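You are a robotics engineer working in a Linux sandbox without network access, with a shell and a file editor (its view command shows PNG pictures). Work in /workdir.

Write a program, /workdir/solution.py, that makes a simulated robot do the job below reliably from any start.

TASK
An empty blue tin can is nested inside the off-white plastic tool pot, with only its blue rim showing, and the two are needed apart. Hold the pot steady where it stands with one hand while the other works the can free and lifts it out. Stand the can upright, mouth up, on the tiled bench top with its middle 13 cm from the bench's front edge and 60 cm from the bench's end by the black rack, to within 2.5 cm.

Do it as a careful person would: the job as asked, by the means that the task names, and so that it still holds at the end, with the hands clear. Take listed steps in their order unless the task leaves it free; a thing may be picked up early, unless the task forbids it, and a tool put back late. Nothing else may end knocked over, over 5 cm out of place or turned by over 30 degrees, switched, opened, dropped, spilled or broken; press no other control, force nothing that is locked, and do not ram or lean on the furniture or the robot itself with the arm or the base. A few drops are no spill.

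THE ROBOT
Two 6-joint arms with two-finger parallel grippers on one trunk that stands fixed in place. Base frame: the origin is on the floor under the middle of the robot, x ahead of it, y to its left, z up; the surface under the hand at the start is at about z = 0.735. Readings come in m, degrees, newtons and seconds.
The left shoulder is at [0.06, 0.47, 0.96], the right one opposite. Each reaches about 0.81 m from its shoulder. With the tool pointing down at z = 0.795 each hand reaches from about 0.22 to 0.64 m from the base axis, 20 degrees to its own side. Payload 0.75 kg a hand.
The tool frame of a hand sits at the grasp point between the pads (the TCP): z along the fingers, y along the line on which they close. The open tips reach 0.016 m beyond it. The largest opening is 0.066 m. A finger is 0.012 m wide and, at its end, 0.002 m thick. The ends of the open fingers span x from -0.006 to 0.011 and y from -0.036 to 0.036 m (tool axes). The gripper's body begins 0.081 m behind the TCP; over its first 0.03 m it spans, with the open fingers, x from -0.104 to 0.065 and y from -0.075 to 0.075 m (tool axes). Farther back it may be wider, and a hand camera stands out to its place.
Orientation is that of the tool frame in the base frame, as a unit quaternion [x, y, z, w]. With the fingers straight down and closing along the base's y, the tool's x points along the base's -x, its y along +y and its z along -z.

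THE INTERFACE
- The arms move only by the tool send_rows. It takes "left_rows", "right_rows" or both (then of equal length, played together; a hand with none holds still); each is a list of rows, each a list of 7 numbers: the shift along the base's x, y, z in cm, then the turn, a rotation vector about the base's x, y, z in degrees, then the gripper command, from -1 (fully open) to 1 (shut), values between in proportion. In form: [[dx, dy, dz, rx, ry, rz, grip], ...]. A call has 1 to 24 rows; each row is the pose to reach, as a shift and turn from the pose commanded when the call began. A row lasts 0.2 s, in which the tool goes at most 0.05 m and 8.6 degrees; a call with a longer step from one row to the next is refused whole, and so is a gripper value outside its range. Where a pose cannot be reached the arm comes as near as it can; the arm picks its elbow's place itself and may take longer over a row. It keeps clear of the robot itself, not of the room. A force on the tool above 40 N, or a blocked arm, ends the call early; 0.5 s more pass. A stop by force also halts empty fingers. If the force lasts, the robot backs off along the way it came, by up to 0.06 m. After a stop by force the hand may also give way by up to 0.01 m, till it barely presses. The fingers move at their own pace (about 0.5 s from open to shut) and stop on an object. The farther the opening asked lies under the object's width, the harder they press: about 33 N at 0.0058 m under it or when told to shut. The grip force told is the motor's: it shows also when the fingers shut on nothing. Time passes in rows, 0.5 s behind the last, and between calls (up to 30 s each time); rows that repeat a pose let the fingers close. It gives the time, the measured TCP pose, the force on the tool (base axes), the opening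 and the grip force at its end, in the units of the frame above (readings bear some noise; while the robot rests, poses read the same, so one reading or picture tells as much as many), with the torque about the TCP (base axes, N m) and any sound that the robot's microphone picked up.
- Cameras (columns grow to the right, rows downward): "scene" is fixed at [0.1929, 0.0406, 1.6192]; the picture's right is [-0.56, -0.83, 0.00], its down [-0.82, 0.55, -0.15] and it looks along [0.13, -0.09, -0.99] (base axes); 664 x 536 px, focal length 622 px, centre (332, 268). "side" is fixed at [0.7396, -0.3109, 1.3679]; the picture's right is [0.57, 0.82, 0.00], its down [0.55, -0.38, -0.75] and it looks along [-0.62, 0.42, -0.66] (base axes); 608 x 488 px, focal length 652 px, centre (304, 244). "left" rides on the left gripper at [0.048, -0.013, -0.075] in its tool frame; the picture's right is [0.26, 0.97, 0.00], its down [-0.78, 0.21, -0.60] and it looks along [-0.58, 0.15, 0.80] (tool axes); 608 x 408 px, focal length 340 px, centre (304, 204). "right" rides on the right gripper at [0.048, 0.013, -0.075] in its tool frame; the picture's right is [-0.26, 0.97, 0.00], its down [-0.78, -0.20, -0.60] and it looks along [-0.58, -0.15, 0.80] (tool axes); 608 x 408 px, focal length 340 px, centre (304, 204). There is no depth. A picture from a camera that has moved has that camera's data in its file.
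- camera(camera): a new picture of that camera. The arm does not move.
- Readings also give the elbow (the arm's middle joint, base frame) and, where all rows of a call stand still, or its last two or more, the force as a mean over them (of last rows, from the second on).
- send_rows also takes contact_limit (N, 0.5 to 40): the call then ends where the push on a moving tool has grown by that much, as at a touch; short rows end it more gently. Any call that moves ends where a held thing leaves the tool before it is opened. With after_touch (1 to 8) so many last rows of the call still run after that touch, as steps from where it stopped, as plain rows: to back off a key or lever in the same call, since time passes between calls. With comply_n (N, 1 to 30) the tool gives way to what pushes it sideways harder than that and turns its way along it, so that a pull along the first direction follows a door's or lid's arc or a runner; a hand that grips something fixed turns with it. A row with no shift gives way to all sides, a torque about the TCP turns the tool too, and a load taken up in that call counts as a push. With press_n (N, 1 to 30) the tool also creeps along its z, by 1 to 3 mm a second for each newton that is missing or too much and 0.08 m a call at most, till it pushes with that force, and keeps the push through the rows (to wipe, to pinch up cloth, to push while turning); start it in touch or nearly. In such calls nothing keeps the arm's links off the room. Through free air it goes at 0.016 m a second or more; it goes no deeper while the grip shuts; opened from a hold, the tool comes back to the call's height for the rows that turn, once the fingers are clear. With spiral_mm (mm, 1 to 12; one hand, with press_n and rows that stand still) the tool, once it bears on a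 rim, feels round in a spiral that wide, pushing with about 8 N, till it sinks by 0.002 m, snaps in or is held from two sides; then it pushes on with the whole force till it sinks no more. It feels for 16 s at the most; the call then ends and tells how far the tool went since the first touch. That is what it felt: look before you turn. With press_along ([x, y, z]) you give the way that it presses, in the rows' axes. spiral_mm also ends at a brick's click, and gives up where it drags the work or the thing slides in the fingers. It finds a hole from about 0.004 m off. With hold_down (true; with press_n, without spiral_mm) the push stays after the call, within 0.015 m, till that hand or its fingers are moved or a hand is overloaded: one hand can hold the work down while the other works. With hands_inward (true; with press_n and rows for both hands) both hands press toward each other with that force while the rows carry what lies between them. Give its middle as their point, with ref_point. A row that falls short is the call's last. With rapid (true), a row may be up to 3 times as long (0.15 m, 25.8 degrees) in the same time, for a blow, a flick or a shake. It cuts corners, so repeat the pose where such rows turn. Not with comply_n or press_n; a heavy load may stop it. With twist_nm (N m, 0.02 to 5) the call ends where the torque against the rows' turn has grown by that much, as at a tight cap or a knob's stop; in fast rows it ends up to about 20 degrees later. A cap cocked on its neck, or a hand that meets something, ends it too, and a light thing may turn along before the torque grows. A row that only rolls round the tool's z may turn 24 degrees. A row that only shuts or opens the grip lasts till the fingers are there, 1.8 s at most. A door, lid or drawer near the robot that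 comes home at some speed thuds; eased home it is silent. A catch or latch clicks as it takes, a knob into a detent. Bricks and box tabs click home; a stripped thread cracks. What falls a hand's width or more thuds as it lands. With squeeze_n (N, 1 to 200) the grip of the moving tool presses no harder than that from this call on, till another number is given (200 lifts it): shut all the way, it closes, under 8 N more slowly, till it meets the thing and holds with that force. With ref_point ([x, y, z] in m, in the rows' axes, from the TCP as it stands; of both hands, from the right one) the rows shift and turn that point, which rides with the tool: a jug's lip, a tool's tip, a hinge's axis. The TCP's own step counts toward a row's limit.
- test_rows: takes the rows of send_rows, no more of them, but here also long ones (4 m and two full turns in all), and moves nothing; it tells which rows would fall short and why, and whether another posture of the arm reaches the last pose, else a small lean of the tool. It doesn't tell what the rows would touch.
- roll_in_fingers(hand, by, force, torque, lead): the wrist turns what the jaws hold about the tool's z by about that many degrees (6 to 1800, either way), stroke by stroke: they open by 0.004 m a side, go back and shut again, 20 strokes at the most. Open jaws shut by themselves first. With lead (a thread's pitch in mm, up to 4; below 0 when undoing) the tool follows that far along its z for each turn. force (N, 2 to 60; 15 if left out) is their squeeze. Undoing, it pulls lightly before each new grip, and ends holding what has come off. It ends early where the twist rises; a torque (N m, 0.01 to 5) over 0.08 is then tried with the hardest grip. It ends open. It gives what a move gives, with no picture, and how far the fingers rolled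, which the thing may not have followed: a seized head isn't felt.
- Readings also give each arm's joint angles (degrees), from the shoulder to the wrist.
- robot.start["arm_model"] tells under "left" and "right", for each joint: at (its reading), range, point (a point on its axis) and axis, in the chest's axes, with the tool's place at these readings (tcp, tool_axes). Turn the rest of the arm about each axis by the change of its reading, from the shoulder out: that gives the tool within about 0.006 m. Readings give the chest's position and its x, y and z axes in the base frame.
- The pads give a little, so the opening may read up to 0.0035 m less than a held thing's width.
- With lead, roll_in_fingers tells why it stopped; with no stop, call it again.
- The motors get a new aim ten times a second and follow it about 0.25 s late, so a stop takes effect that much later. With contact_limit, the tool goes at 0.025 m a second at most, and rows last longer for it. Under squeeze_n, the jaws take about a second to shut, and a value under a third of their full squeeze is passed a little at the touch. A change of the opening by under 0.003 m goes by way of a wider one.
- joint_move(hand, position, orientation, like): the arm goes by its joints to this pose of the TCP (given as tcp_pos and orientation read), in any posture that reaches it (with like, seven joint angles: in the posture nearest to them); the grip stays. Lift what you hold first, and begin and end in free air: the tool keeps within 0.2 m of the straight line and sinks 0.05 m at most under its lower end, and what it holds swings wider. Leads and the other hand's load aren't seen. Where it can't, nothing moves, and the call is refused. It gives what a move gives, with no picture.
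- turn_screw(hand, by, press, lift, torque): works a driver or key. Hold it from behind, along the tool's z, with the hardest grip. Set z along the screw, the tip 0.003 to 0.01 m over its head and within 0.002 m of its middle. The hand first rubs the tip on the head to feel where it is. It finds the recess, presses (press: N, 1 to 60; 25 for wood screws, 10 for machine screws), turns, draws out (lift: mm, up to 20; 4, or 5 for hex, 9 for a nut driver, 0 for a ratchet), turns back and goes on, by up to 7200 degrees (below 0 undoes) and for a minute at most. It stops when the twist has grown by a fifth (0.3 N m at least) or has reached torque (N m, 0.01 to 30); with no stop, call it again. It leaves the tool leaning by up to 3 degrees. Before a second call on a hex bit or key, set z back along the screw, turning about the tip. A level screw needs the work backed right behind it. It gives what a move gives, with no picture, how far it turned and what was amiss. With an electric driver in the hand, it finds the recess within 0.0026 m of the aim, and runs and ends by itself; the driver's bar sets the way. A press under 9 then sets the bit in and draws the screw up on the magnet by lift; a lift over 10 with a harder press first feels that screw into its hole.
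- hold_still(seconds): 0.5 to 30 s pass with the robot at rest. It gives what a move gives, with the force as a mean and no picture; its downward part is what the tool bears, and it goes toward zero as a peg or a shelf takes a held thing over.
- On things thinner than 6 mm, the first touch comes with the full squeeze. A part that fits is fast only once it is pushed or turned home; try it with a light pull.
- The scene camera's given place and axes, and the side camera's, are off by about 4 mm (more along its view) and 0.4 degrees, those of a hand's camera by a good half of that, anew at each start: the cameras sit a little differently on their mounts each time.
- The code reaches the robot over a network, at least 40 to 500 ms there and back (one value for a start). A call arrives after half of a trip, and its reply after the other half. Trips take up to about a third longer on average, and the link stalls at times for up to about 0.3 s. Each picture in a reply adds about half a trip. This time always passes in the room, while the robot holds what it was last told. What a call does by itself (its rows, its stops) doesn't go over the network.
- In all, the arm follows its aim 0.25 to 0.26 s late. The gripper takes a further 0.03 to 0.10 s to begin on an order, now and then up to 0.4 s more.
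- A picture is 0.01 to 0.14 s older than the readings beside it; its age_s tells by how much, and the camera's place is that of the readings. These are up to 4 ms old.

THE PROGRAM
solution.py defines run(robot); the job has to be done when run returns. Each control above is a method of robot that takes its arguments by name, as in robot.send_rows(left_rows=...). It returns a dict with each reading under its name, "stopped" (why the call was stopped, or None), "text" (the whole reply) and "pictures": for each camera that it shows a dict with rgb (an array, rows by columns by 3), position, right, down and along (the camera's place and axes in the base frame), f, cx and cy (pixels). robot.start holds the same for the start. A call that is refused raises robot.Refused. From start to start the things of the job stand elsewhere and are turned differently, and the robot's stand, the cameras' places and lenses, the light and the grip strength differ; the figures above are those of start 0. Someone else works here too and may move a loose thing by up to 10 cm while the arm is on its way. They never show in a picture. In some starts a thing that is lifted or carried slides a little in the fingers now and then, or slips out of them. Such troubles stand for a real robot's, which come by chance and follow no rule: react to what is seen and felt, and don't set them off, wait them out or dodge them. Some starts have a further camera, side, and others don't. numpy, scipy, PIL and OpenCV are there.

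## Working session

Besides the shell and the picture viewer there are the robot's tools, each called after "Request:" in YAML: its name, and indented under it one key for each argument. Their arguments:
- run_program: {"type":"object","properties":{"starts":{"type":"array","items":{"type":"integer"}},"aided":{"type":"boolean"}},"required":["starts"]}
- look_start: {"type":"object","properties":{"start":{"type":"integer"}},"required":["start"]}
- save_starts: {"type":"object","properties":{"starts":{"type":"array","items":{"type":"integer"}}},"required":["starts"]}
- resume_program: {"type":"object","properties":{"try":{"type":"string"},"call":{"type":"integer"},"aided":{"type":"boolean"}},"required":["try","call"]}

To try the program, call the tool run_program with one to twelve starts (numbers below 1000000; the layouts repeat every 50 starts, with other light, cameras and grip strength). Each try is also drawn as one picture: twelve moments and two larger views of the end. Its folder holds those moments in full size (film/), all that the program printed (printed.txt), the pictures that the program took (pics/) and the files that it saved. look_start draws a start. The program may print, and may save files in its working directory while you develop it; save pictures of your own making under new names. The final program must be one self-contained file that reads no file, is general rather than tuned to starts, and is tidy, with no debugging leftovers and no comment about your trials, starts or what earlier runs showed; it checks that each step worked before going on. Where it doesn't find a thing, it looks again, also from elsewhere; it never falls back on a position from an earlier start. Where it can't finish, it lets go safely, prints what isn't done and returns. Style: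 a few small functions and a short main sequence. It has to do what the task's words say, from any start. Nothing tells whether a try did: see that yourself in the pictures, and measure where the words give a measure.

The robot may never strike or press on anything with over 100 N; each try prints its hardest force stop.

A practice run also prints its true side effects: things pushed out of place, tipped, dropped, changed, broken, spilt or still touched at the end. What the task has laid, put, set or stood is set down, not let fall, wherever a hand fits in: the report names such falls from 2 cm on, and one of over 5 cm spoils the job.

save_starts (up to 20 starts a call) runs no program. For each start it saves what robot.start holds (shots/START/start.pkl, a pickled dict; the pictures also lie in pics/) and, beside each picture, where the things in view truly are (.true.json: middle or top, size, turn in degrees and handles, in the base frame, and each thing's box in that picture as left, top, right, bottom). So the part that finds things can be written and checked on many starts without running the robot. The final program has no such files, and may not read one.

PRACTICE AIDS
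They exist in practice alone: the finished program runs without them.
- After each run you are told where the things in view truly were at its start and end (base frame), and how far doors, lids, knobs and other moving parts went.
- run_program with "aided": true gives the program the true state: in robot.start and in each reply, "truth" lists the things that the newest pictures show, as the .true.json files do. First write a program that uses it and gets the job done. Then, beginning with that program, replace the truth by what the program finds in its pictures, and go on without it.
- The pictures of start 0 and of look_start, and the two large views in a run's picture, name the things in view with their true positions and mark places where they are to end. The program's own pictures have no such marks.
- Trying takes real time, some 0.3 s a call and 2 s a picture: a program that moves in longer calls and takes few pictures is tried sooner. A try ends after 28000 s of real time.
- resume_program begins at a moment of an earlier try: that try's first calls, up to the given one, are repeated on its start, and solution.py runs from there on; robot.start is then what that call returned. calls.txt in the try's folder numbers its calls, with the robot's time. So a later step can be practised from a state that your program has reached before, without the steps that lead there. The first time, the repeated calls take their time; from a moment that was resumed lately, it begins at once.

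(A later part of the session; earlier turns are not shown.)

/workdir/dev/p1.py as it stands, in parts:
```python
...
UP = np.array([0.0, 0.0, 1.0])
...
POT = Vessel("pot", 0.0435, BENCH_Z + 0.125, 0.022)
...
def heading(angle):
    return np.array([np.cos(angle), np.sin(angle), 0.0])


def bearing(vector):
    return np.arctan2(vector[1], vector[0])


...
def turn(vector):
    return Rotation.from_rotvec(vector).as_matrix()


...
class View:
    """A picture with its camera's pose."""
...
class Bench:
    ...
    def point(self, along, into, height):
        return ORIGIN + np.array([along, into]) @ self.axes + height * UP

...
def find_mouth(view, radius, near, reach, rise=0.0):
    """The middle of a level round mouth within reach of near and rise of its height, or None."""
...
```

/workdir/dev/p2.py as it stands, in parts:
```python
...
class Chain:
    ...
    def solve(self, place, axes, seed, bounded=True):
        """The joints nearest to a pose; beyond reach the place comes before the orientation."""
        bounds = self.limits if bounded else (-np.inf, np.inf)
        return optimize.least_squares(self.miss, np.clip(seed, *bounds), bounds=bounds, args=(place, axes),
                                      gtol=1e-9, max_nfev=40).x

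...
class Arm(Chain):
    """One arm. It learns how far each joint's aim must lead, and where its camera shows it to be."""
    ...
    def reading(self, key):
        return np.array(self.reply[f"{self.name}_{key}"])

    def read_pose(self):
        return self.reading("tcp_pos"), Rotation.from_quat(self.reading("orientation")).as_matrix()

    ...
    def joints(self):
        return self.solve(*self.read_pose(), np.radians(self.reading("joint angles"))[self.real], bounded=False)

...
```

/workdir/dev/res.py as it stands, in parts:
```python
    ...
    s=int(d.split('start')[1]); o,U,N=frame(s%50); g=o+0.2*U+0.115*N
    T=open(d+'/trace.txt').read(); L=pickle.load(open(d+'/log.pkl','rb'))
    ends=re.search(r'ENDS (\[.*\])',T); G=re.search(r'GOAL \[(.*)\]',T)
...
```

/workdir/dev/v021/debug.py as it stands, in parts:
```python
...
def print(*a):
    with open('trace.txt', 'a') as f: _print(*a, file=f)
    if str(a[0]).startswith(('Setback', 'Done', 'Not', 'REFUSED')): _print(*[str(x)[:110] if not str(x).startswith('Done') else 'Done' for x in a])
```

```bash
cd /workdir && python3 - <<'E'
import pickle
import numpy as np
for run,rng in (('022_start317',range(35,44)),('019_start129',range(39,49))):
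    L=pickle.load(open(f'runs/{run}/log.pkl','rb'))
    for i in rng:
        n,a,r=L[i]
        if n=='camera': continue
        th={t['name'][-3:]:t for t in r.get('truth',[]) if t['name'] in('white tool pot','blue tool can')}
        print(i+1,'L',r['left_tcp_pos'],r['left_wrist_force'],'R',r['right_tcp_pos'],r['right_wrist_force'],r['right_torque'],r['right_joint angles'],r['right_finger_gap'],[(k,t['centre'],t.get('tilt')) for k,t in th.items()], (np.array(a['right_rows'])[-1,:3].round(2) if 'right_rows' in a else ''))
        if r['stopped']: print('   ',r['stopped'])
    print()
E
```

```text
36 L [0.4276, -0.057, 0.8631] [-5.9, 5.5, 7.8] R [0.4898, -0.0691, 0.8399] [3.7, 4.2, 5.1] [-0.32, 0.2, 0.08] [40.8, 40.3, 0.0, 74.8, 9.8, 42.7, 148.8] 0.0054 [('pot', [0.484, -0.074, 0.798], 0), ('can', [0.488, -0.077, 0.794], 0)] [ 0.23 -0.16 -2.88]
37 L [0.4271, -0.0577, 0.8626] [-4.5, 4.5, 6.4] R [0.4898, -0.0681, 0.8405] [-2.7, -1.0, 5.7] [0.05, -0.02, -0.01] [40.8, 40.2, 0.0, 74.8, 10.0, 42.5, 148.7] 0.0292 [('pot', [0.487, -0.077, 0.798], 0), ('can', [0.487, -0.078, 0.794], 0)] [0. 0. 0.]
39 L [0.4266, -0.0584, 0.8626] [-4.8, 3.3, 7.5] R [0.4864, -0.0739, 0.8462] [1.1, -0.7, -12.8] [0.33, -0.19, -0.14] [40.6, 39.5, 0.0, 74.5, 9.5, 45.6, 148.3] 0.0304 [('pot', [0.487, -0.077, 0.798], 0), ('can', [0.484, -0.083, 0.799], 1)] [0.02 0.48 4.25]
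40 L [0.4269, -0.0582, 0.8626] [-4.1, 3.0, 7.3] R [0.4833, -0.0771, 0.8697] [23.8, 17.4, -24.0] [0.0, -0.38, 0.05] [40.7, 38.2, 0.0, 71.4, 8.0, 52.4, 149.5] 0.0316 [('pot', [0.487, -0.078, 0.798], 0), ('can', [0.483, -0.085, 0.821], 2)] [-0.35  0.09  6.24]
41 L [0.4271, -0.0581, 0.8627] [-0.9, 3.7, -0.2] R [0.4847, -0.0768, 0.8752] [-10.0, -8.8, -3.2] [0.31, -0.18, -0.06] [40.6, 38.1, 0.0, 70.4, 8.1, 53.5, 149.7] 0.0315 [('pot', [0.487, -0.078, 0.798], 0), ('can', [0.484, -0.084, 0.826], 2)] [0.05 0.34 2.16]
    stopped in row 8 (right hand): the force on the tool passed its limit at 40 N (the readings are from after the stop); the commanded pose is now the measured one
42 L [0.4265, -0.0586, 0.863] [0.2, 1.0, 0.4] R [0.4791, -0.0809, 0.8767] [20.2, 17.4, -5.6] [-0.22, 0.21, 0.05] [40.4, 34.3, 0.0, 78.1, 10.0, 45.6, 148.7] 0.0316 [('pot', [0.485, -0.081, 0.798], 1), ('can', [0.481, -0.085, 0.827], 7)] [-0.26 -0.74  1.82]
43 L [0.4265, -0.0587, 0.8631] [-0.9, 0.7, -0.5] R [0.4795, -0.0828, 0.8572] [-10.6, -9.3, 1.1] [-0.02, 0.21, -0.03] [40.2, 36.6, 0.0, 77.6, 10.1, 45.5, 147.9] 0.0316 [('pot', [0.485, -0.084, 0.798], 1), ('can', [0.481, -0.088, 0.808], 5)] [-0.   -0.   -4.03]
44 L [0.4267, -0.0586, 0.8632] [-0.4, 1.2, -0.2] R [0.4786, -0.0822, 0.868] [16.8, 14.2, -6.3] [-0.1, 0.19, 0.0] [40.4, 35.0, 0.0, 78.6, 9.8, 44.8, 148.0] 0.0318 [('pot', [0.485, -0.086, 0.798], 0), ('can', [0.481, -0.087, 0.818], 7)] [-0.27  0.4   3.22]

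41 L [0.5223, -0.016, 0.8658] [-5.6, 1.4, 4.7] R [0.5705, -0.0422, 0.8572] [28.0, 20.4, -7.0] [-0.38, 0.27, -0.09] [35.8, 50.3, 0.0, 56.7, 21.4, 41.0, 144.8] 0.0398 [('pot', [0.568, -0.044, 0.798], 0), ('can', [0.567, -0.042, 0.796], 2)] [-0.44 -0.24  4.31]
42 L [0.5223, -0.016, 0.8658] [-5.7, 0.8, 5.5] R [0.569, -0.0409, 0.8601] [4.7, 4.4, -10.9] [0.27, -0.21, -0.19] [36.0, 50.2, 0.0, 56.1, 20.8, 42.0, 144.4] 0.0398 [('pot', [0.568, -0.044, 0.798], 0), ('can', [0.566, -0.042, 0.799], 1)] [0.06 0.41 1.18]
43 L [0.5218, -0.0165, 0.8658] [-3.7, 1.5, 0.0] R [0.5661, -0.0457, 0.8689] [4.4, 2.9, 1.1] [-0.21, 0.28, 0.15] [35.7, 49.2, 0.0, 55.9, 20.4, 44.7, 144.6] 0.0398 [('pot', [0.567, -0.044, 0.798], 0), ('can', [0.562, -0.047, 0.808], 1)] [-0.54 -0.95  6.33]
    stopped in row 7 (right hand): the force on the tool passed its limit at 40 N (the readings are from after the stop); the commanded pose is now the measured one
44 L [0.5202, -0.0179, 0.8657] [-2.9, 2.6, 0.8] R [0.563, -0.0504, 0.8674] [0.7, -0.9, -0.7] [-0.1, 0.38, 0.1] [35.6, 48.7, 0.0, 56.7, 19.8, 45.5, 145.0] 0.0398 [('pot', [0.564, -0.046, 0.798], 0), ('can', [0.559, -0.052, 0.807], 2)] [-0.07 -0.15  7.23]
    stopped in row 7 (right hand): the force on the tool passed its limit at 40 N (the readings are from after the stop) (hand on the other arm); the commanded pose is now the measured one
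45 L [0.5197, -0.0183, 0.8658] [-1.2, 2.2, -0.8] R [0.5625, -0.0515, 0.8708] [-1.8, -1.8, -1.7] [0.15, 0.05, -0.01] [35.6, 48.3, 0.0, 56.8, 19.6, 46.0, 145.8] 0.0398 [('pot', [0.564, -0.046, 0.798], 0), ('can', [0.559, -0.053, 0.81], 2)] [0.22 0.31 7.37]
    stopped in row 10 (right hand): the force on the tool passed its limit at 40 N (the readings are from after the stop); the commanded pose is now the measured one
46 L [0.5196, -0.0187, 0.8661] [-0.7, 1.6, -0.2] R [0.5629, -0.0527, 0.8731] [-4.6, -3.6, -2.7] [0.2, -0.06, -0.05] [35.5, 48.1, 0.0, 56.5, 19.5, 46.5, 145.9] 0.0398 [('pot', [0.563, -0.047, 0.798], 0), ('can', [0.559, -0.054, 0.813], 2)] [0.35 0.34 7.02]
    stopped in row 10 (right hand): the force on the tool passed its limit at 40 N (the readings are from after the stop); the commanded pose is now the measured one
47 L [0.5195, -0.0189, 0.8663] [-1.5, -0.5, 0.0] R [0.5663, -0.0488, 0.9112] [7.6, 5.4, -10.0] [0.02, -0.19, -0.02] [35.4, 45.2, 0.0, 55.8, 19.8, 47.0, 146.0] 0.0398 [('pot', [0.563, -0.047, 0.798], 0), ('can', [0.565, -0.047, 0.85], 5)] [0.31 0.53 6.83]
48 L [0.5196, -0.0189, 0.8664] [-1.0, 2.1, -0.5] R [0.5664, -0.0482, 0.9208] [15.3, 9.8, -7.6] [-0.12, 0.04, 0.05] [35.4, 44.4, 0.0, 55.7, 20.0, 47.2, 146.0] 0.0398 [('pot', [0.563, -0.047, 0.798], 0), ('can', [0.566, -0.046, 0.86], 5)] [-0.03  0.06  0.73]
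49 L [0.5187, -0.0197, 0.8666] [-0.3, 1.0, 1.1] R [0.5583, -0.0573, 1.0012] [10.7, 7.5, -6.1] [0.07, -0.32, -0.12] [34.7, 36.3, 0.0, 56.7, 21.4, 50.4, 146.1] 0.0398 [('pot', [0.563, -0.047, 0.798], 0), ('can', [0.561, -0.052, 0.94], 10)] [-1.11 -1.35  7.94]
```

View /workdir/runs/022_start317/film/04_74s.png

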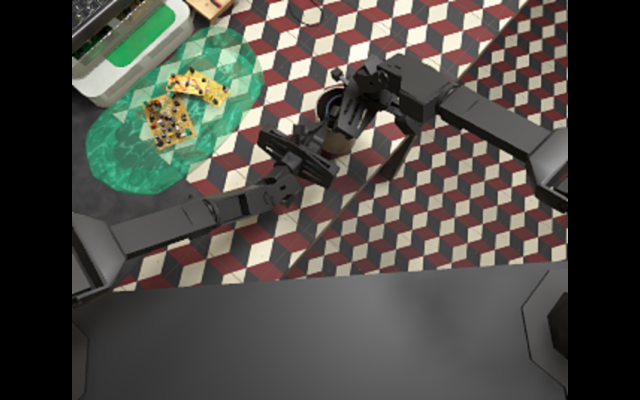

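View /workdir/runs/022_start317/pics/047_right.png

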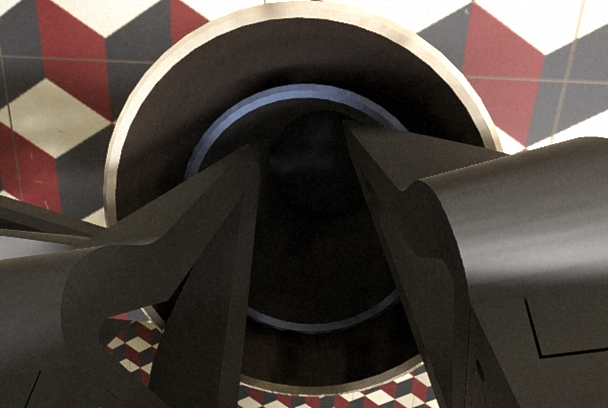

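```bash
cd /workdir && sed -n 1,4p runs/022_start317/calls.txt | cut -c1-200; grep -n "" runs/022_start317/calls.txt | sed -n 38,54p | cut -c1-160; echo; grep -n "" runs/019_start129/calls.txt | sed -n 42,54p | cut -c1-160; python3 -c "
import pickle
print(list(pickle.load(open('runs/022_start317/log.pkl','rb'))[2][2].keys()))"; ls runs/019_start129/pics | head -8
```

```text
1 1.9 s joint_move
2 3.4 s joint_move
3 3.5 s camera
4 5.9 s joint_move
38:38 63.2 s camera
39:39 66.0 s send_rows
40:40 68.6 s send_rows
41:41 70.6 s send_rows
42:42 72.4 s send_rows
43:43 74.2 s send_rows
44:44 76.5 s send_rows
45:45 78.3 s send_rows
46:46 80.7 s send_rows
47:47 82.5 s send_rows
48:48 84.5 s send_rows
49:49 85.7 s send_rows
50:50 87.5 s send_rows
51:51 89.5 s send_rows
52:52 91.7 s send_rows
53:53 92.9 s send_rows
54:54 94.9 s send_rows

42:42 74.3 s send_rows
43:43 76.4 s send_rows
44:44 78.3 s send_rows
45:45 80.9 s send_rows
46:46 83.5 s send_rows
47:47 86.2 s send_rows
48:48 87.7 s send_rows
49:49 91.4 s send_rows
50:50 93.3 s send_rows
51:51 95.8 s send_rows
52:52 97.0 s send_rows
53:53 100.5 s joint_move
54:54 104.4 s send_rows
['stopped', 'text', 'taken', 'truth', 'pictures']
000_left.json
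000_left.png
000_right.json
000_right.png
000_scene.json
000_scene.png
000_side.json
000_side.png
```

```bash
cd /workdir && cat > solution.py <<'E'
from PIL import Image
def run(robot):
    for c in ('scene','side','left','right'):
        try:
            p=robot.camera(camera=c)['pictures'][c]
            Image.fromarray(p['rgb']).save(f'z_{c}.png')
        except Exception as e: print(c,e)
E
```

```text
(no output)
```

Request:
resume_program:
  try: "022_start317"
  call: 40
  aided: true

```text
start 317: the program ran to its end; ended at 70 s after 4 calls; force stops 0; side effects: tool can is still touched; tool pot is still touched; picture: runs/023_start317/film.png
truly, at the start (base frame, m): white tool pot middle [0.484, -0.074, 0.798], turned -45.0 degrees; blue tool can middle [0.487, -0.077, 0.794], turned -45.0 degrees; tiled bench top top [0.778, -0.354, 0.735], turned -45.0 degrees; green carrier bag middle [0.545, 0.244, 0.762]; brown scrap board middle [0.545, 0.276, 0.746], turned -70.0 degrees; yellow scrap board middle [0.615, 0.231, 0.758], turned -13.0 degrees; key scrap board middle [0.615, 0.198, 0.746], turned -35.0 degrees
truly, at the end (base frame, m): white tool pot middle [0.487, -0.077, 0.798], turned -44.0 degrees; blue tool can middle [0.484, -0.083, 0.823], turned -44.0 degrees; tiled bench top top [0.778, -0.354, 0.735], turned -45.0 degrees; key scrap board middle [0.615, 0.198, 0.746], turned -35.0 degrees; green carrier bag middle [0.545, 0.244, 0.762]; yellow scrap board middle [0.615, 0.231, 0.758], turned -13.0 degrees; brown scrap board middle [0.545, 0.276, 0.746], turned -70.0 degrees; long nose pliers handle middle [0.831, 0.18, 0.785], turned to 0.0 degrees (shut 0.0, open 32.0); long nose pliers middle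 [0.856, 0.175, 0.785], turned -53.0 degrees
truly, parts that move: cooker less key slides from 0 (shut) to 1 (open) mm: -0 at the start, -0 to -0 on the way, -0 at the end; cooker timer key slides from 0 (shut) to 1 (open) mm: -0 at the start, -0 to -0 on the way, -0 at the end; cooker more key slides from 0 (shut) to 1 (open) mm: -0 at the start, -0 to -0 on the way, -0 at the end; long nose pliers handle turns from 0 (shut) to 32 (open) degrees: 0 at the start, 0 to 0 on the way, 0 at the end
```

Request:
resume_program:
  try: "019_start129"
  call: 44
  aided: true

```text
start 129: the program ran to its end; ended at 79 s after 4 calls; force stops 0; side effects: tool can is still touched; picture: runs/024_start129/film.png
truly, at the start (base frame, m): white tool pot middle [0.57, -0.038, 0.798], turned -45.0 degrees; blue tool can middle [0.573, -0.042, 0.794], turned -45.0 degrees; tiled bench top top [0.884, -0.389, 0.735], turned -45.0 degrees; green carrier bag middle [0.651, 0.209, 0.762]; brown scrap board middle [0.651, 0.24, 0.746], turned -70.0 degrees
truly, at the end (base frame, m): white tool pot middle [0.567, -0.04, 0.798], turned -38.0 degrees; blue tool can middle [0.571, -0.042, 0.935], turned -45.0 degrees; green carrier bag middle [0.651, 0.209, 0.762]; key scrap board middle [0.721, 0.163, 0.746], turned -35.0 degrees; yellow scrap board middle [0.721, 0.195, 0.758], turned -13.0 degrees; white woven sack middle [0.691, 0.6, 0.846], turned -45.0 degrees; brown scrap board middle [0.651, 0.24, 0.746], turned -70.0 degrees
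truly, parts that move: long nose pliers handle turns from 0 (shut) to 32 (open) degrees: 0 at the start, 0 to 0 on the way, 0 at the end
```

```bash
cd /workdir && ls runs/023_start317 && python3 - <<'E'
from PIL import Image
import os
d='runs/023_start317/'
ims=[Image.open(d+f'z_{c}.png') for c in ('scene','side','left','right') if os.path.exists(d+f'z_{c}.png')]
print([i.size for i in ims])
W=Image.new('RGB',(1400,1100))
W.paste(ims[0].crop((230,50,480,270)).resize((700,616),Image.LANCZOS),(0,0))
W.paste(ims[1].resize((700,562),Image.LANCZOS),(700,0))
W.paste(ims[2].resize((700,470)),(0,620)); W.paste(ims[3].resize((700,470)),(700,620))
W.point(lambda v:int(255*(v/255)**0.6)).save('dev/tmp.png')
E
```

```text
calls.txt
film
film.png
pics
printed.txt
solution.py
z_left.png
z_right.png
z_scene.png
z_side.png
[(664, 536), (608, 488), (608, 408), (608, 408)]
```

View /workdir/dev/tmp.png

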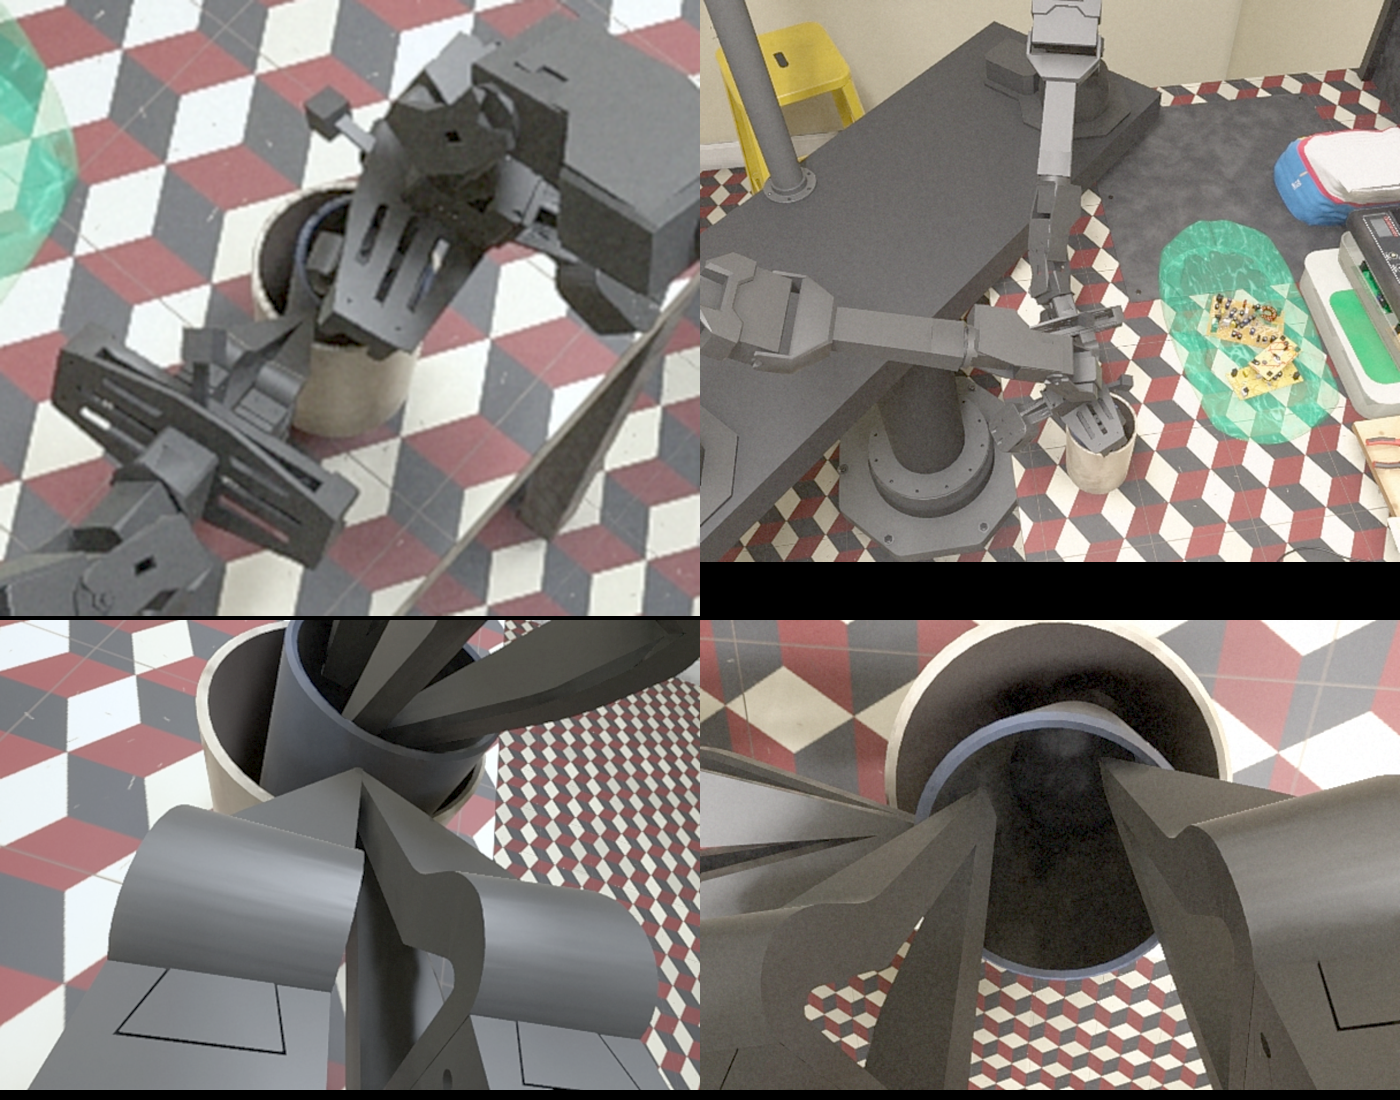

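```bash
cd /workdir && cat > dev/lag.py <<'E'
import pickle,sys,types,numpy as np
exec(open('dev/p1.py').read()+open('dev/p2.py').read()+open('dev/p3.py').read())
np.set_printoptions(precision=2,suppress=True,linewidth=200)
run_,hand,a0,a1=sys.argv[1],sys.argv[2],int(sys.argv[3]),int(sys.argv[4])
s=int(run_.split('start')[1])%50
st=pickle.load(open(f'shots/{s}/start.pkl','rb'))
arm=Arm(types.SimpleNamespace(start=st),hand)
L=pickle.load(open(f'runs/{run_}/log.pkl','rb'))
P=A=None
for i,(n,a,r) in enumerate(L):
    if n=='camera': continue
    if n=='joint_move' and a['hand']==hand: P,A=np.array(a['position']),Rotation.from_quat(a['orientation']).as_matrix()
    elif hand+'_rows' in a:
        row=np.array(a[hand+'_rows'][-1]); P=P+row[:3]/100; A=turn(np.radians(row[3:6]))@A
    else: continue
    arm.reply=r; q=arm.joints()
    if r['stopped']: P,A=arm.read_pose()
    aim=arm.solve(P,A,q,bounded=False)
    if a0<=i+1<=a1: print(i+1,n[:5],'q',np.degrees(q),'aim-q',np.degrees(aim-q),'F',arm.reading('wrist_force'),'T',arm.reading('torque'),'STOP' if r['stopped'] else '', r['text'].split('\n')[0][:100])
E
python3 dev/lag.py 022_start317 right 30 46; python3 dev/lag.py 022_start317 right 86 94;  python3 dev/lag.py 019_start129 right 36 50
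```

```text
30 joint q [ 38.38  26.71  70.15   9.95  62.18 152.76] aim-q [-0.   -0.3  -0.87  0.5  -0.52 -0.18] F [-16.4 -13.5  -4.8] T [-0.28  0.19  0.09]  clock: 46.9
32 send_ q [ 40.85  36.48  69.67   8.39  52.56 151.09] aim-q [ 0.22 -0.69 -0.51 -0.17 -0.52  0.23] F [-15.1 -14.6  -0.4] T [-0.15  0.34  0.02]  clock: 50.9
34 send_ q [ 40.86  36.53  69.46   8.39  52.5  150.94] aim-q [ 0.21 -0.74 -0.3  -0.17 -0.46  0.37] F [-10.9 -10.8   0.3] T [-0.21  0.27  0.02]  clock: 53.5
35 send_ q [ 41.03  37.65  73.98   8.96  46.1  150.11] aim-q [ 0.04 -0.34 -0.07  0.31 -0.3  -0.36] F [4.4 3.5 5.9] T [-0.31  0.24  0.07]  clock: 55.5
36 send_ q [ 40.77  40.27  74.83   9.69  42.7  148.89] aim-q [-0.03 -0.36  0.2   0.45 -0.31 -0.55] F [3.7 4.2 5.1] T [-0.32  0.2   0.08]  clock: 57.5
37 send_ q [ 40.79  40.22  74.88  10.01  42.46 148.7 ] aim-q [-0.04 -0.32  0.15  0.13 -0.08 -0.35] F [-2.7 -1.   5.7] T [ 0.05 -0.02 -0.01]  clock: 63.1
39 send_ q [ 40.55  39.5   74.49   9.53  45.54 148.21] aim-q [ 0.54 -3.24 -1.02 -0.06  0.17  0.13] F [  1.1  -0.7 -12.8] T [ 0.33 -0.19 -0.14]  clock: 66.0
40 send_ q [ 40.66  38.17  71.47   8.04  52.32 149.45] aim-q [ 0.67 -6.56 -1.86  0.65  0.63  0.24] F [ 23.8  17.4 -24. ] T [ 0.   -0.38  0.05]  clock: 68.6
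41 send_ q [ 40.55  38.08  70.5    8.08  53.47 149.72] aim-q [0. 0. 0. 0. 0. 0.] F [-10.   -8.8  -3.2] T [ 0.31 -0.18 -0.06] STOP clock: 70.6
42 send_ q [ 40.41  34.27  78.16   9.91  45.49 148.79] aim-q [-0.49 -1.94  0.39  0.13  0.19 -0.42] F [20.2 17.4 -5.6] T [-0.22  0.21  0.05]  clock: 72.4
43 send_ q [ 40.18  36.52  77.71  10.15  45.43 147.81] aim-q [-0.23  0.81 -0.78 -0.28  0.53  0.03] F [-10.6  -9.3   1.1] T [-0.02  0.21 -0.03]  clock: 74.2
44 send_ q [ 40.39  35.01  78.47   9.8   45.   148.01] aim-q [ 0.08 -1.96  0.46  0.15 -0.42 -0.23] F [16.8 14.2 -6.3] T [-0.1   0.19  0.  ]  clock: 76.5
45 send_ q [ 40.33  37.18  78.61   9.82  44.32 148.19] aim-q [-0.39  0.99 -0.38  0.34  0.05 -0.33] F [-9.9 -7.5  2.8] T [-0.26  0.35  0.07]  clock: 78.3
46 send_ q [ 40.09  35.97  78.72   9.9   43.94 147.92] aim-q [-0.14 -2.14  0.47  0.34 -0.22 -0.55] F [14.3 13.3 -7.4] T [-0.09 -0.05  0.06]  clock: 80.7
86 send_ q [ 40.57  38.26  78.88   9.79  41.19 148.61] aim-q [-0.04 -0.35 -0.11  0.33  0.24 -0.4 ] F [4.2 3.  5.5] T [-0.21  0.27  0.01]  clock: 148.3
87 send_ q [ 40.15  38.21  78.69  10.22  41.09 148.29] aim-q [ 0.38 -0.31  0.07 -0.1   0.34 -0.08] F [2.8 0.4 7.9] T [-0.21  0.25  0.  ]  clock: 153.9
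89 send_ q [ 39.61  37.14  78.48  10.92  43.71 147.59] aim-q [-0.02 -3.1  -1.15 -0.14  0.31  0.09] F [  1.5   3.7 -10.9] T [ 0.09 -0.33 -0.05]  clock: 156.7
90 send_ q [ 39.47  32.86  74.37   9.45  51.36 148.88] aim-q [ 0.07 -3.53 -0.32  0.1  -0.54  0.22] F [ -0.6  -2.  -12.8] T [ 0.22 -0.25  0.01]  clock: 159.4
91 send_ q [ 39.4   28.47  66.11   8.34  63.28 150.97] aim-q [ 0.13 -3.25 -0.71 -0.08 -0.32  0.02] F [ -1.9  -0.9 -12.3] T [ 0.24 -0.17 -0.01]  clock: 162.6
36 send_ q [ 36.34  52.37  42.46  16.43  54.11 150.71] aim-q [ 0.03 -0.85 -0.16  0.37  0.07 -0.27] F [6.4 3.4 4. ] T [-0.24  0.3   0.12]  clock: 59.9
37 send_ q [ 36.19  53.86  45.64  17.01  50.4  149.01] aim-q [-0.09 -0.93  0.67  0.15 -0.58  0.01] F [3.7 4.  5.7] T [-0.18  0.37  0.1 ]  clock: 62.0
38 send_ q [ 36.19  55.17  47.73  17.59  47.07 148.33] aim-q [-0.08 -0.74  0.87  0.46 -1.01 -0.68] F [3.  3.  4.7] T [-0.3   0.31  0.08]  clock: 64.1
39 send_ q [ 36.3   55.21  47.67  18.1   46.77 147.82] aim-q [-0.19 -0.78  0.94 -0.05 -0.72 -0.17] F [3.4 2.4 7.4] T [-0.6   0.24  0.01]  clock: 69.8
41 send_ q [ 35.83  50.38  56.61  21.53  40.97 144.74] aim-q [ 0.05 -3.21 -0.5  -0.26  0.44 -0.31] F [28.  20.4 -7. ] T [-0.38  0.27 -0.09]  clock: 72.9
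42 send_ q [ 36.06  50.3   56.01  20.8   41.93 144.48] aim-q [ 0.07 -3.32 -1.6  -0.05  0.73 -0.05] F [  4.7   4.4 -10.9] T [ 0.27 -0.21 -0.19]  clock: 74.3
43 send_ q [ 35.76  49.27  55.71  20.24  44.73 144.73] aim-q [0. 0. 0. 0. 0. 0.] F [4.4 2.9 1.1] T [-0.21  0.28  0.15] STOP clock: 76.4
44 send_ q [ 35.59  48.78  56.51  19.9   45.65 144.94] aim-q [0. 0. 0. 0. 0. 0.] F [ 0.7 -0.9 -0.7] T [-0.1   0.38  0.1 ] STOP clock: 78.3
45 send_ q [ 35.53  48.38  56.55  19.74  46.16 145.69] aim-q [0. 0. 0. 0. 0. 0.] F [-1.8 -1.8 -1.7] T [ 0.15  0.05 -0.01] STOP clock: 80.9
46 send_ q [ 35.45  48.19  56.4   19.46  46.59 146.05] aim-q [0. 0. 0. 0. 0. 0.] F [-4.6 -3.6 -2.7] T [ 0.2  -0.06 -0.05] STOP clock: 83.5
47 send_ q [ 35.48  45.25  55.64  19.66  47.1  146.12] aim-q [ 0.08 -3.03  0.87  0.42 -0.67 -0.41] F [  7.6   5.4 -10. ] T [ 0.02 -0.19 -0.02]  clock: 86.2
48 send_ q [ 35.43  44.45  55.6   20.02  47.26 145.93] aim-q [ 0.18 -2.88  0.95  0.09 -0.88 -0.25] F [15.3  9.8 -7.6] T [-0.12  0.04  0.05]  clock: 87.7
49 send_ q [ 34.66  36.29  56.7   21.39  50.38 146.15] aim-q [-0.03 -3.01  1.04  0.12 -0.35 -0.28] F [10.7  7.5 -6.1] T [ 0.07 -0.32 -0.12]  clock: 91.4
```

```bash
cd /workdir && cat > solution.py <<'E'
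import numpy as np
def show(tag,r):
    th={t['name'][-3:]:t for t in r.get('truth',[]) if t['name'] in('white tool pot','blue tool can')}
    print(tag,'L',r['left_tcp_pos'],r['left_wrist_force'],'R',r['right_tcp_pos'],r['right_wrist_force'],[(k,t['centre'],t.get('tilt')) for k,t in th.items()],r['stopped'])
def run(robot):
    show('rest',robot.hold_still(seconds=1))
    for i in range(5):
        show('back',robot.send_rows(left_rows=[[-0.16,0.12,0.0,0,0,0,1]]*3))
    for i in range(3):
        show('up',robot.send_rows(left_rows=[[-0.16,0.12,1.0,0,0,0,1]]*3))
E
```

```text
(no output)
```

Request:
resume_program:
  try: "022_start317"
  call: 40
  aided: true

```text
start 317: the program ran to its end; ended at 80 s after 9 calls; force stops 0; side effects: tool can is still touched; picture: runs/025_start317/film.png
truly, at the start (base frame, m): white tool pot middle [0.484, -0.074, 0.798], turned -45.0 degrees; blue tool can middle [0.487, -0.077, 0.794], turned -45.0 degrees; tiled bench top top [0.778, -0.354, 0.735], turned -45.0 degrees; green carrier bag middle [0.545, 0.244, 0.762]; brown scrap board middle [0.545, 0.276, 0.746], turned -70.0 degrees; yellow scrap board middle [0.615, 0.231, 0.758], turned -13.0 degrees; key scrap board middle [0.615, 0.198, 0.746], turned -35.0 degrees
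truly, at the end (base frame, m): white tool pot middle [0.49, -0.072, 0.798], turned -40.0 degrees; blue tool can middle [0.485, -0.071, 0.861], turned -43.0 degrees; tiled bench top top [0.778, -0.354, 0.735], turned -45.0 degrees; green carrier bag middle [0.545, 0.244, 0.762]; key scrap board middle [0.615, 0.198, 0.746], turned -35.0 degrees; yellow scrap board middle [0.615, 0.231, 0.758], turned -13.0 degrees; brown scrap board middle [0.545, 0.276, 0.746], turned -70.0 degrees; long nose pliers handle middle [0.831, 0.18, 0.785], turned to 0.0 degrees (shut 0.0, open 32.0)
truly, parts that move: long nose pliers handle turns from 0 (shut) to 32 (open) degrees: 0 at the start, 0 to 0 on the way, 0 at the end
rest L [0.4269, -0.0583, 0.8624] [-4.6, 3.7, 7.2] R [0.4837, -0.0771, 0.8729] [19.4, 10.4, -24.7] [('pot', [0.487, -0.077, 0.798], 0), ('can', [0.484, -0.083, 0.824], 4)] None
back L [0.4268, -0.0581, 0.8623] [3.5, -7.6, 4.9] R [0.484, -0.077, 0.8736] [19.8, 11.9, -23.3] [('pot', [0.487, -0.077, 0.798], 0), ('can', [0.485, -0.083, 0.825], 5)] None
back L [0.4264, -0.0569, 0.8624] [6.5, -11.3, 4.8] R [0.4834, -0.0758, 0.875] [20.6, 15.2, -21.0] [('pot', [0.487, -0.076, 0.798], 1), ('can', [0.484, -0.081, 0.826], 5)] None
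back L [0.4253, -0.0561, 0.8623] [7.6, -11.7, 4.5] R [0.4829, -0.0746, 0.8761] [22.4, 15.4, -21.5] [('pot', [0.486, -0.076, 0.798], 1), ('can', [0.484, -0.08, 0.827], 5)] None
back L [0.424, -0.0539, 0.8624] [6.6, -11.8, 4.6] R [0.4816, -0.0725, 0.8773] [22.2, 16.8, -20.4] [('pot', [0.485, -0.075, 0.799], 2), ('can', [0.482, -0.078, 0.828], 5)] None
back L [0.4233, -0.053, 0.8622] [6.6, -12.1, 3.9] R [0.4828, -0.0688, 0.9088] [4.2, 2.6, -9.6] [('pot', [0.485, -0.074, 0.8], 3), ('can', [0.485, -0.073, 0.859], 7)] None
up L [0.4208, -0.0496, 0.8625] [7.4, -10.3, -3.0] R [0.483, -0.0686, 0.9092] [4.4, 3.4, -9.7] [('pot', [0.484, -0.072, 0.801], 5), ('can', [0.486, -0.073, 0.86], 7)] None
up L [0.4191, -0.0463, 0.8626] [7.6, -13.2, -5.9] R [0.4823, -0.0673, 0.9102] [4.6, 4.3, -8.4] [('pot', [0.483, -0.071, 0.802], 7), ('can', [0.485, -0.071, 0.861], 7)] None
up L [0.4163, -0.042, 0.8637] [7.6, -13.0, -10.8] R [0.4822, -0.0668, 0.9107] [5.4, 5.0, -7.6] [('pot', [0.49, -0.072, 0.798], 0), ('can', [0.485, -0.071, 0.861], 7)] None
```

```bash
cd /workdir && cat > dev/tips.py <<'E'
"""top-down rectified crops at rim height from the taker's picture while the holder presses"""
import pickle,sys,glob,re,types,numpy as np
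from PIL import Image,ImageDraw
exec(re.sub(r'.*#DBG\n','',open('dev/p1.py').read()+open('dev/p2.py').read()))
tiles=[]
for d in sum((sorted(glob.glob(f'runs/{a}*')) for a in sys.argv[1:]),[]):
    L=pickle.load(open(d+'/log.pkl','rb')); T=open(d+'/trace.txt').read().split('\n')
    # first 'set_gap 0.0 ' of holder, then second 'find can' after it
    i0=[i for i,l in enumerate(T) if re.search(r'set_gap 0.0 ',l)]
    if not i0: continue
    hl=T[i0[0]]; tip=np.array(re.search(r'at \[(.*?)\]',hl).group(1).split(),float)
    fc=[l for l in T[i0[0]:] if 'find can' in l][0]
    n=int(fc.split()[0]); can=np.array(re.search(r'can \[(.*?)\]',fc).group(1).split(),float)
    lk=[l for l in T[i0[0]:] if l.split()[:1]==[str(n)] and ' look ' in l][0]
    tw=turn(np.radians(np.array(re.search(r'twist \[(.*?)\]',lk).group(1).split(),float))); sh=np.array(re.search(r'shift \[(.*?)\]',lk).group(1).split(),float)/1000
    name=L[n-1][1]['camera']; pic=L[n-1][2]['pictures'][name]
    tcp=np.array([r for m,a,r in L[:n] if m!='camera'][-1][name+'_tcp_pos'])
    v=View(pic); v.place=tcp+sh+tw@(v.place-tcp); v.axes=tw@v.axes
    pot=find_mouth(v,POT.radius,np.r_[can[:2],POT.top],0.02,0.006)
    if pot is None: print(d,'no pot'); continue
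    u=heading(bearing(pot-tip)); w=np.cross(UP,u)
    S=4000; xs=(np.arange(300)-270)/S; ys=-(np.arange(220)-110)/S
    P=pot+0.004*UP+xs[None,:,None]*u+ys[:,None,None]*w
    loc=(P-v.place)@v.axes; px=v.centre+v.focal*loc[...,:2]/loc[...,2:]
    im=cv2.remap(np.asarray(pic['rgb']),px[...,0].astype('f4'),px[...,1].astype('f4'),cv2.INTER_CUBIC)
    im=Image.fromarray((255*(im/255.)**0.5).astype('u1')); D=ImageDraw.Draw(im)
    for r,c in ((0.033,'cyan'),): D.ellipse([270-r*S,110-r*S,270+r*S,110+r*S],outline=c)
    D.text((3,3),d[5:],fill='yellow'); tiles.append(im)
W=Image.new('RGB',(1500,220*((len(tiles)+4)//5)))
for i,t in enumerate(tiles): W.paste(t,(300*(i%5),220*(i//5)))
W.save('dev/tmp.png')
E
python3 dev/tips.py 022_start317 019_start129 021_ 020_start21
```

```text
(no output)
```

View /workdir/dev/tmp.png

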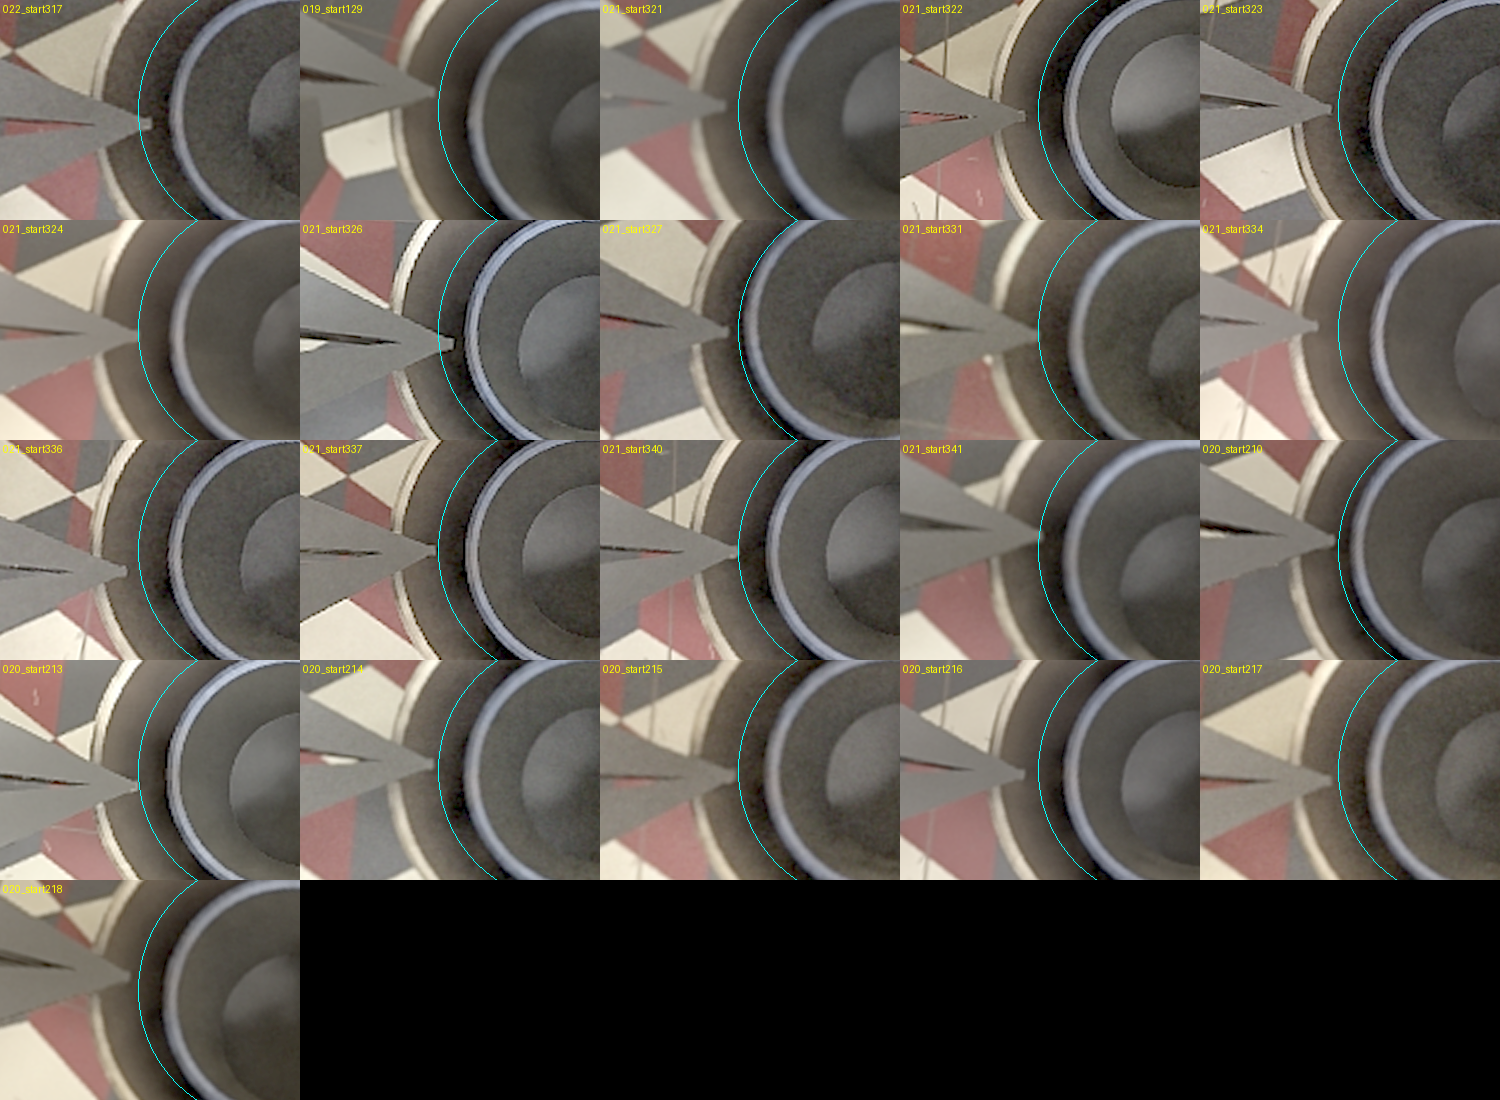

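```bash
cd /workdir && cat > dev/tips2.py <<'E'
import sys,glob,re,numpy as np
seen=dict(zip('317 129 321 322 323 324 326 327 331 334 336 337 340 341 210 213 214 215 216 217 218'.split(),
 [151,435-300,725-600,1025-900,1331-1200,139,454-300,728-600,1040-900,1317-1200,126,436-300,738-600,1043-900,1335-1200,138,434-300,735-600,1025-900,1331-1200,130]))
num=lambda s:np.array(s.replace(',',' ').split(),float)
for d in sum((sorted(glob.glob(f'runs/{a}*')) for a in '022_start317 019_start129 021_ 020_start21'.split()),[]):
    T=open(d+'/trace.txt').read().split('\n')
    i0=[i for i,l in enumerate(T) if re.search(r'set_gap 0.0 ',l)][0]
    pot=num(re.search(r'pot \[(.*?)\]',[l for l in T[:i0] if 'find pot' in l][-1]).group(1))
    mv=[]
    for l in T[i0+1:]:
        if ' move ' not in l: break
        mv.append(l)
    aim=num(re.search(r'move \[(.*?)\]',mv[-1]).group(1)); err=num(re.search(r'err \[(.*?)\]',mv[-1]).group(1))
    rot=num(re.search(r'err \[.*?\] \[(.*?)\]',mv[-1]).group(1))
    u=(pot-aim)*[1,1,0]; u/=np.linalg.norm(u); w=np.cross([0,0,1],u)
    p0=num(re.search(r'pot \[(.*?)\]',T[i0]).group(1)); p1=num(re.search(r'pot \[(.*?)\]',mv[-1]).group(1))
    s=d.split('start')[1]
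    # can relative to pot while lifting
    rel=[]
    for l in T[i0:]:
        m=re.search(r'pot \[(.*?)\].* can \[(.*?)\] y\S+ t(\d+)',l)
        if m and ' move ' in l:
            p,c=num(m.group(1)),num(m.group(2))
            if 0.797<c[2]<0.88: rel.append('(%d %d|%d p%d)'%(1000*(c-p)@u,1000*(c-p)@w,1000*(c[2]-.794),1000*(p-p1)@u))
            if c[2]>0.9: break
    print(s,'seen r %.1f'%((270-seen[s])/4),'read r %.1f'%(31.6-err@u),'height %.1f'%(1000*(aim[2]-pot[2])+err[2]),'pitch %.1f'%(rot@w),'pot pushed %.0f'%(1000*(p1-p0)@u),' '.join(rel[:4]))
E
python3 dev/tips2.py
```

```text
317 seen r 29.8 read r 30.4 height 12.7 pitch -0.8 pot pushed 0 (1 -6|5 p4) (0 -8|26 p4) (1 -6|31 p4) (0 -5|32 p4)
129 seen r 33.8 read r 28.2 height 8.0 pitch -0.9 pot pushed 1 (-2 0|5 p0) (1 1|55 p-2) (2 2|65 p-2)
321 seen r 36.2 read r 30.7 height 9.2 pitch -0.7 pot pushed 0 (2 -5|10 p0) (3 -4|66 p0)
322 seen r 36.2 read r 29.8 height 4.5 pitch -0.9 pot pushed 0 (3 -5|8 p1) (6 -4|66 p1)
323 seen r 34.8 read r 29.3 height 7.9 pitch -1.0 pot pushed 1 (3 -5|7 p2) (3 -6|66 p2)
324 seen r 32.8 read r 29.6 height 10.0 pitch -1.1 pot pushed 1 (2 -4|5 p1) (3 -2|66 p1)
326 seen r 29.0 read r 29.5 height 13.8 pitch -0.8 pot pushed 0 (1 -5|10 p2) (0 0|64 p5)
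327 seen r 35.5 read r 30.2 height 6.0 pitch -1.0 pot pushed 0 (3 -4|66 p0)
331 seen r 32.5 read r 29.2 height 8.6 pitch -1.1 pot pushed 3 (0 -4|7 p3) (0 -3|60 p4)
334 seen r 38.2 read r 29.5 height 7.8 pitch -0.9 pot pushed 0 (2 -4|8 p0) (0 -3|63 p0)
336 seen r 36.0 read r 29.9 height 8.0 pitch -0.9 pot pushed 0 (3 -4|8 p0) (0 -3|65 p0)
337 seen r 33.5 read r 31.2 height 9.3 pitch -0.5 pot pushed 0 (2 -4|7 p1) (2 -5|64 p2)
340 seen r 33.0 read r 29.4 height 5.4 pitch -0.6 pot pushed 1 (3 -3|11 p2) (4 -3|64 p2)
341 seen r 31.8 read r 30.9 height 9.9 pitch -1.2 pot pushed 1 (3 -1|6 p2) (1 -1|71 p2)
210 seen r 33.8 read r 30.2 height 4.0 pitch -0.9 pot pushed 1 (1 -1|7 p0) (1 0|71 p0)
213 seen r 33.0 read r 31.4 height 16.4 pitch -0.9 pot pushed 0 (5 -2|10 p0) (4 -2|66 p0)
214 seen r 34.0 read r 30.0 height 11.2 pitch -0.9 pot pushed 0 (2 -2|12 p3) (5 -3|65 p3)
215 seen r 33.8 read r 28.5 height 7.6 pitch -1.1 pot pushed 1 (1 -1|11 p2) (3 0|70 p2)
216 seen r 36.2 read r 31.1 height 11.4 pitch -2.0 pot pushed 0 (3 -4|11 p0) (3 -3|67 p0)
217 seen r 34.8 read r 29.3 height 8.4 pitch -1.2 pot pushed 1 (0 -5|6 p2) (0 0|65 p2)
218 seen r 35.0 read r 28.4 height 6.8 pitch -0.6 pot pushed 0 (-1 -7|67 p3)
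```

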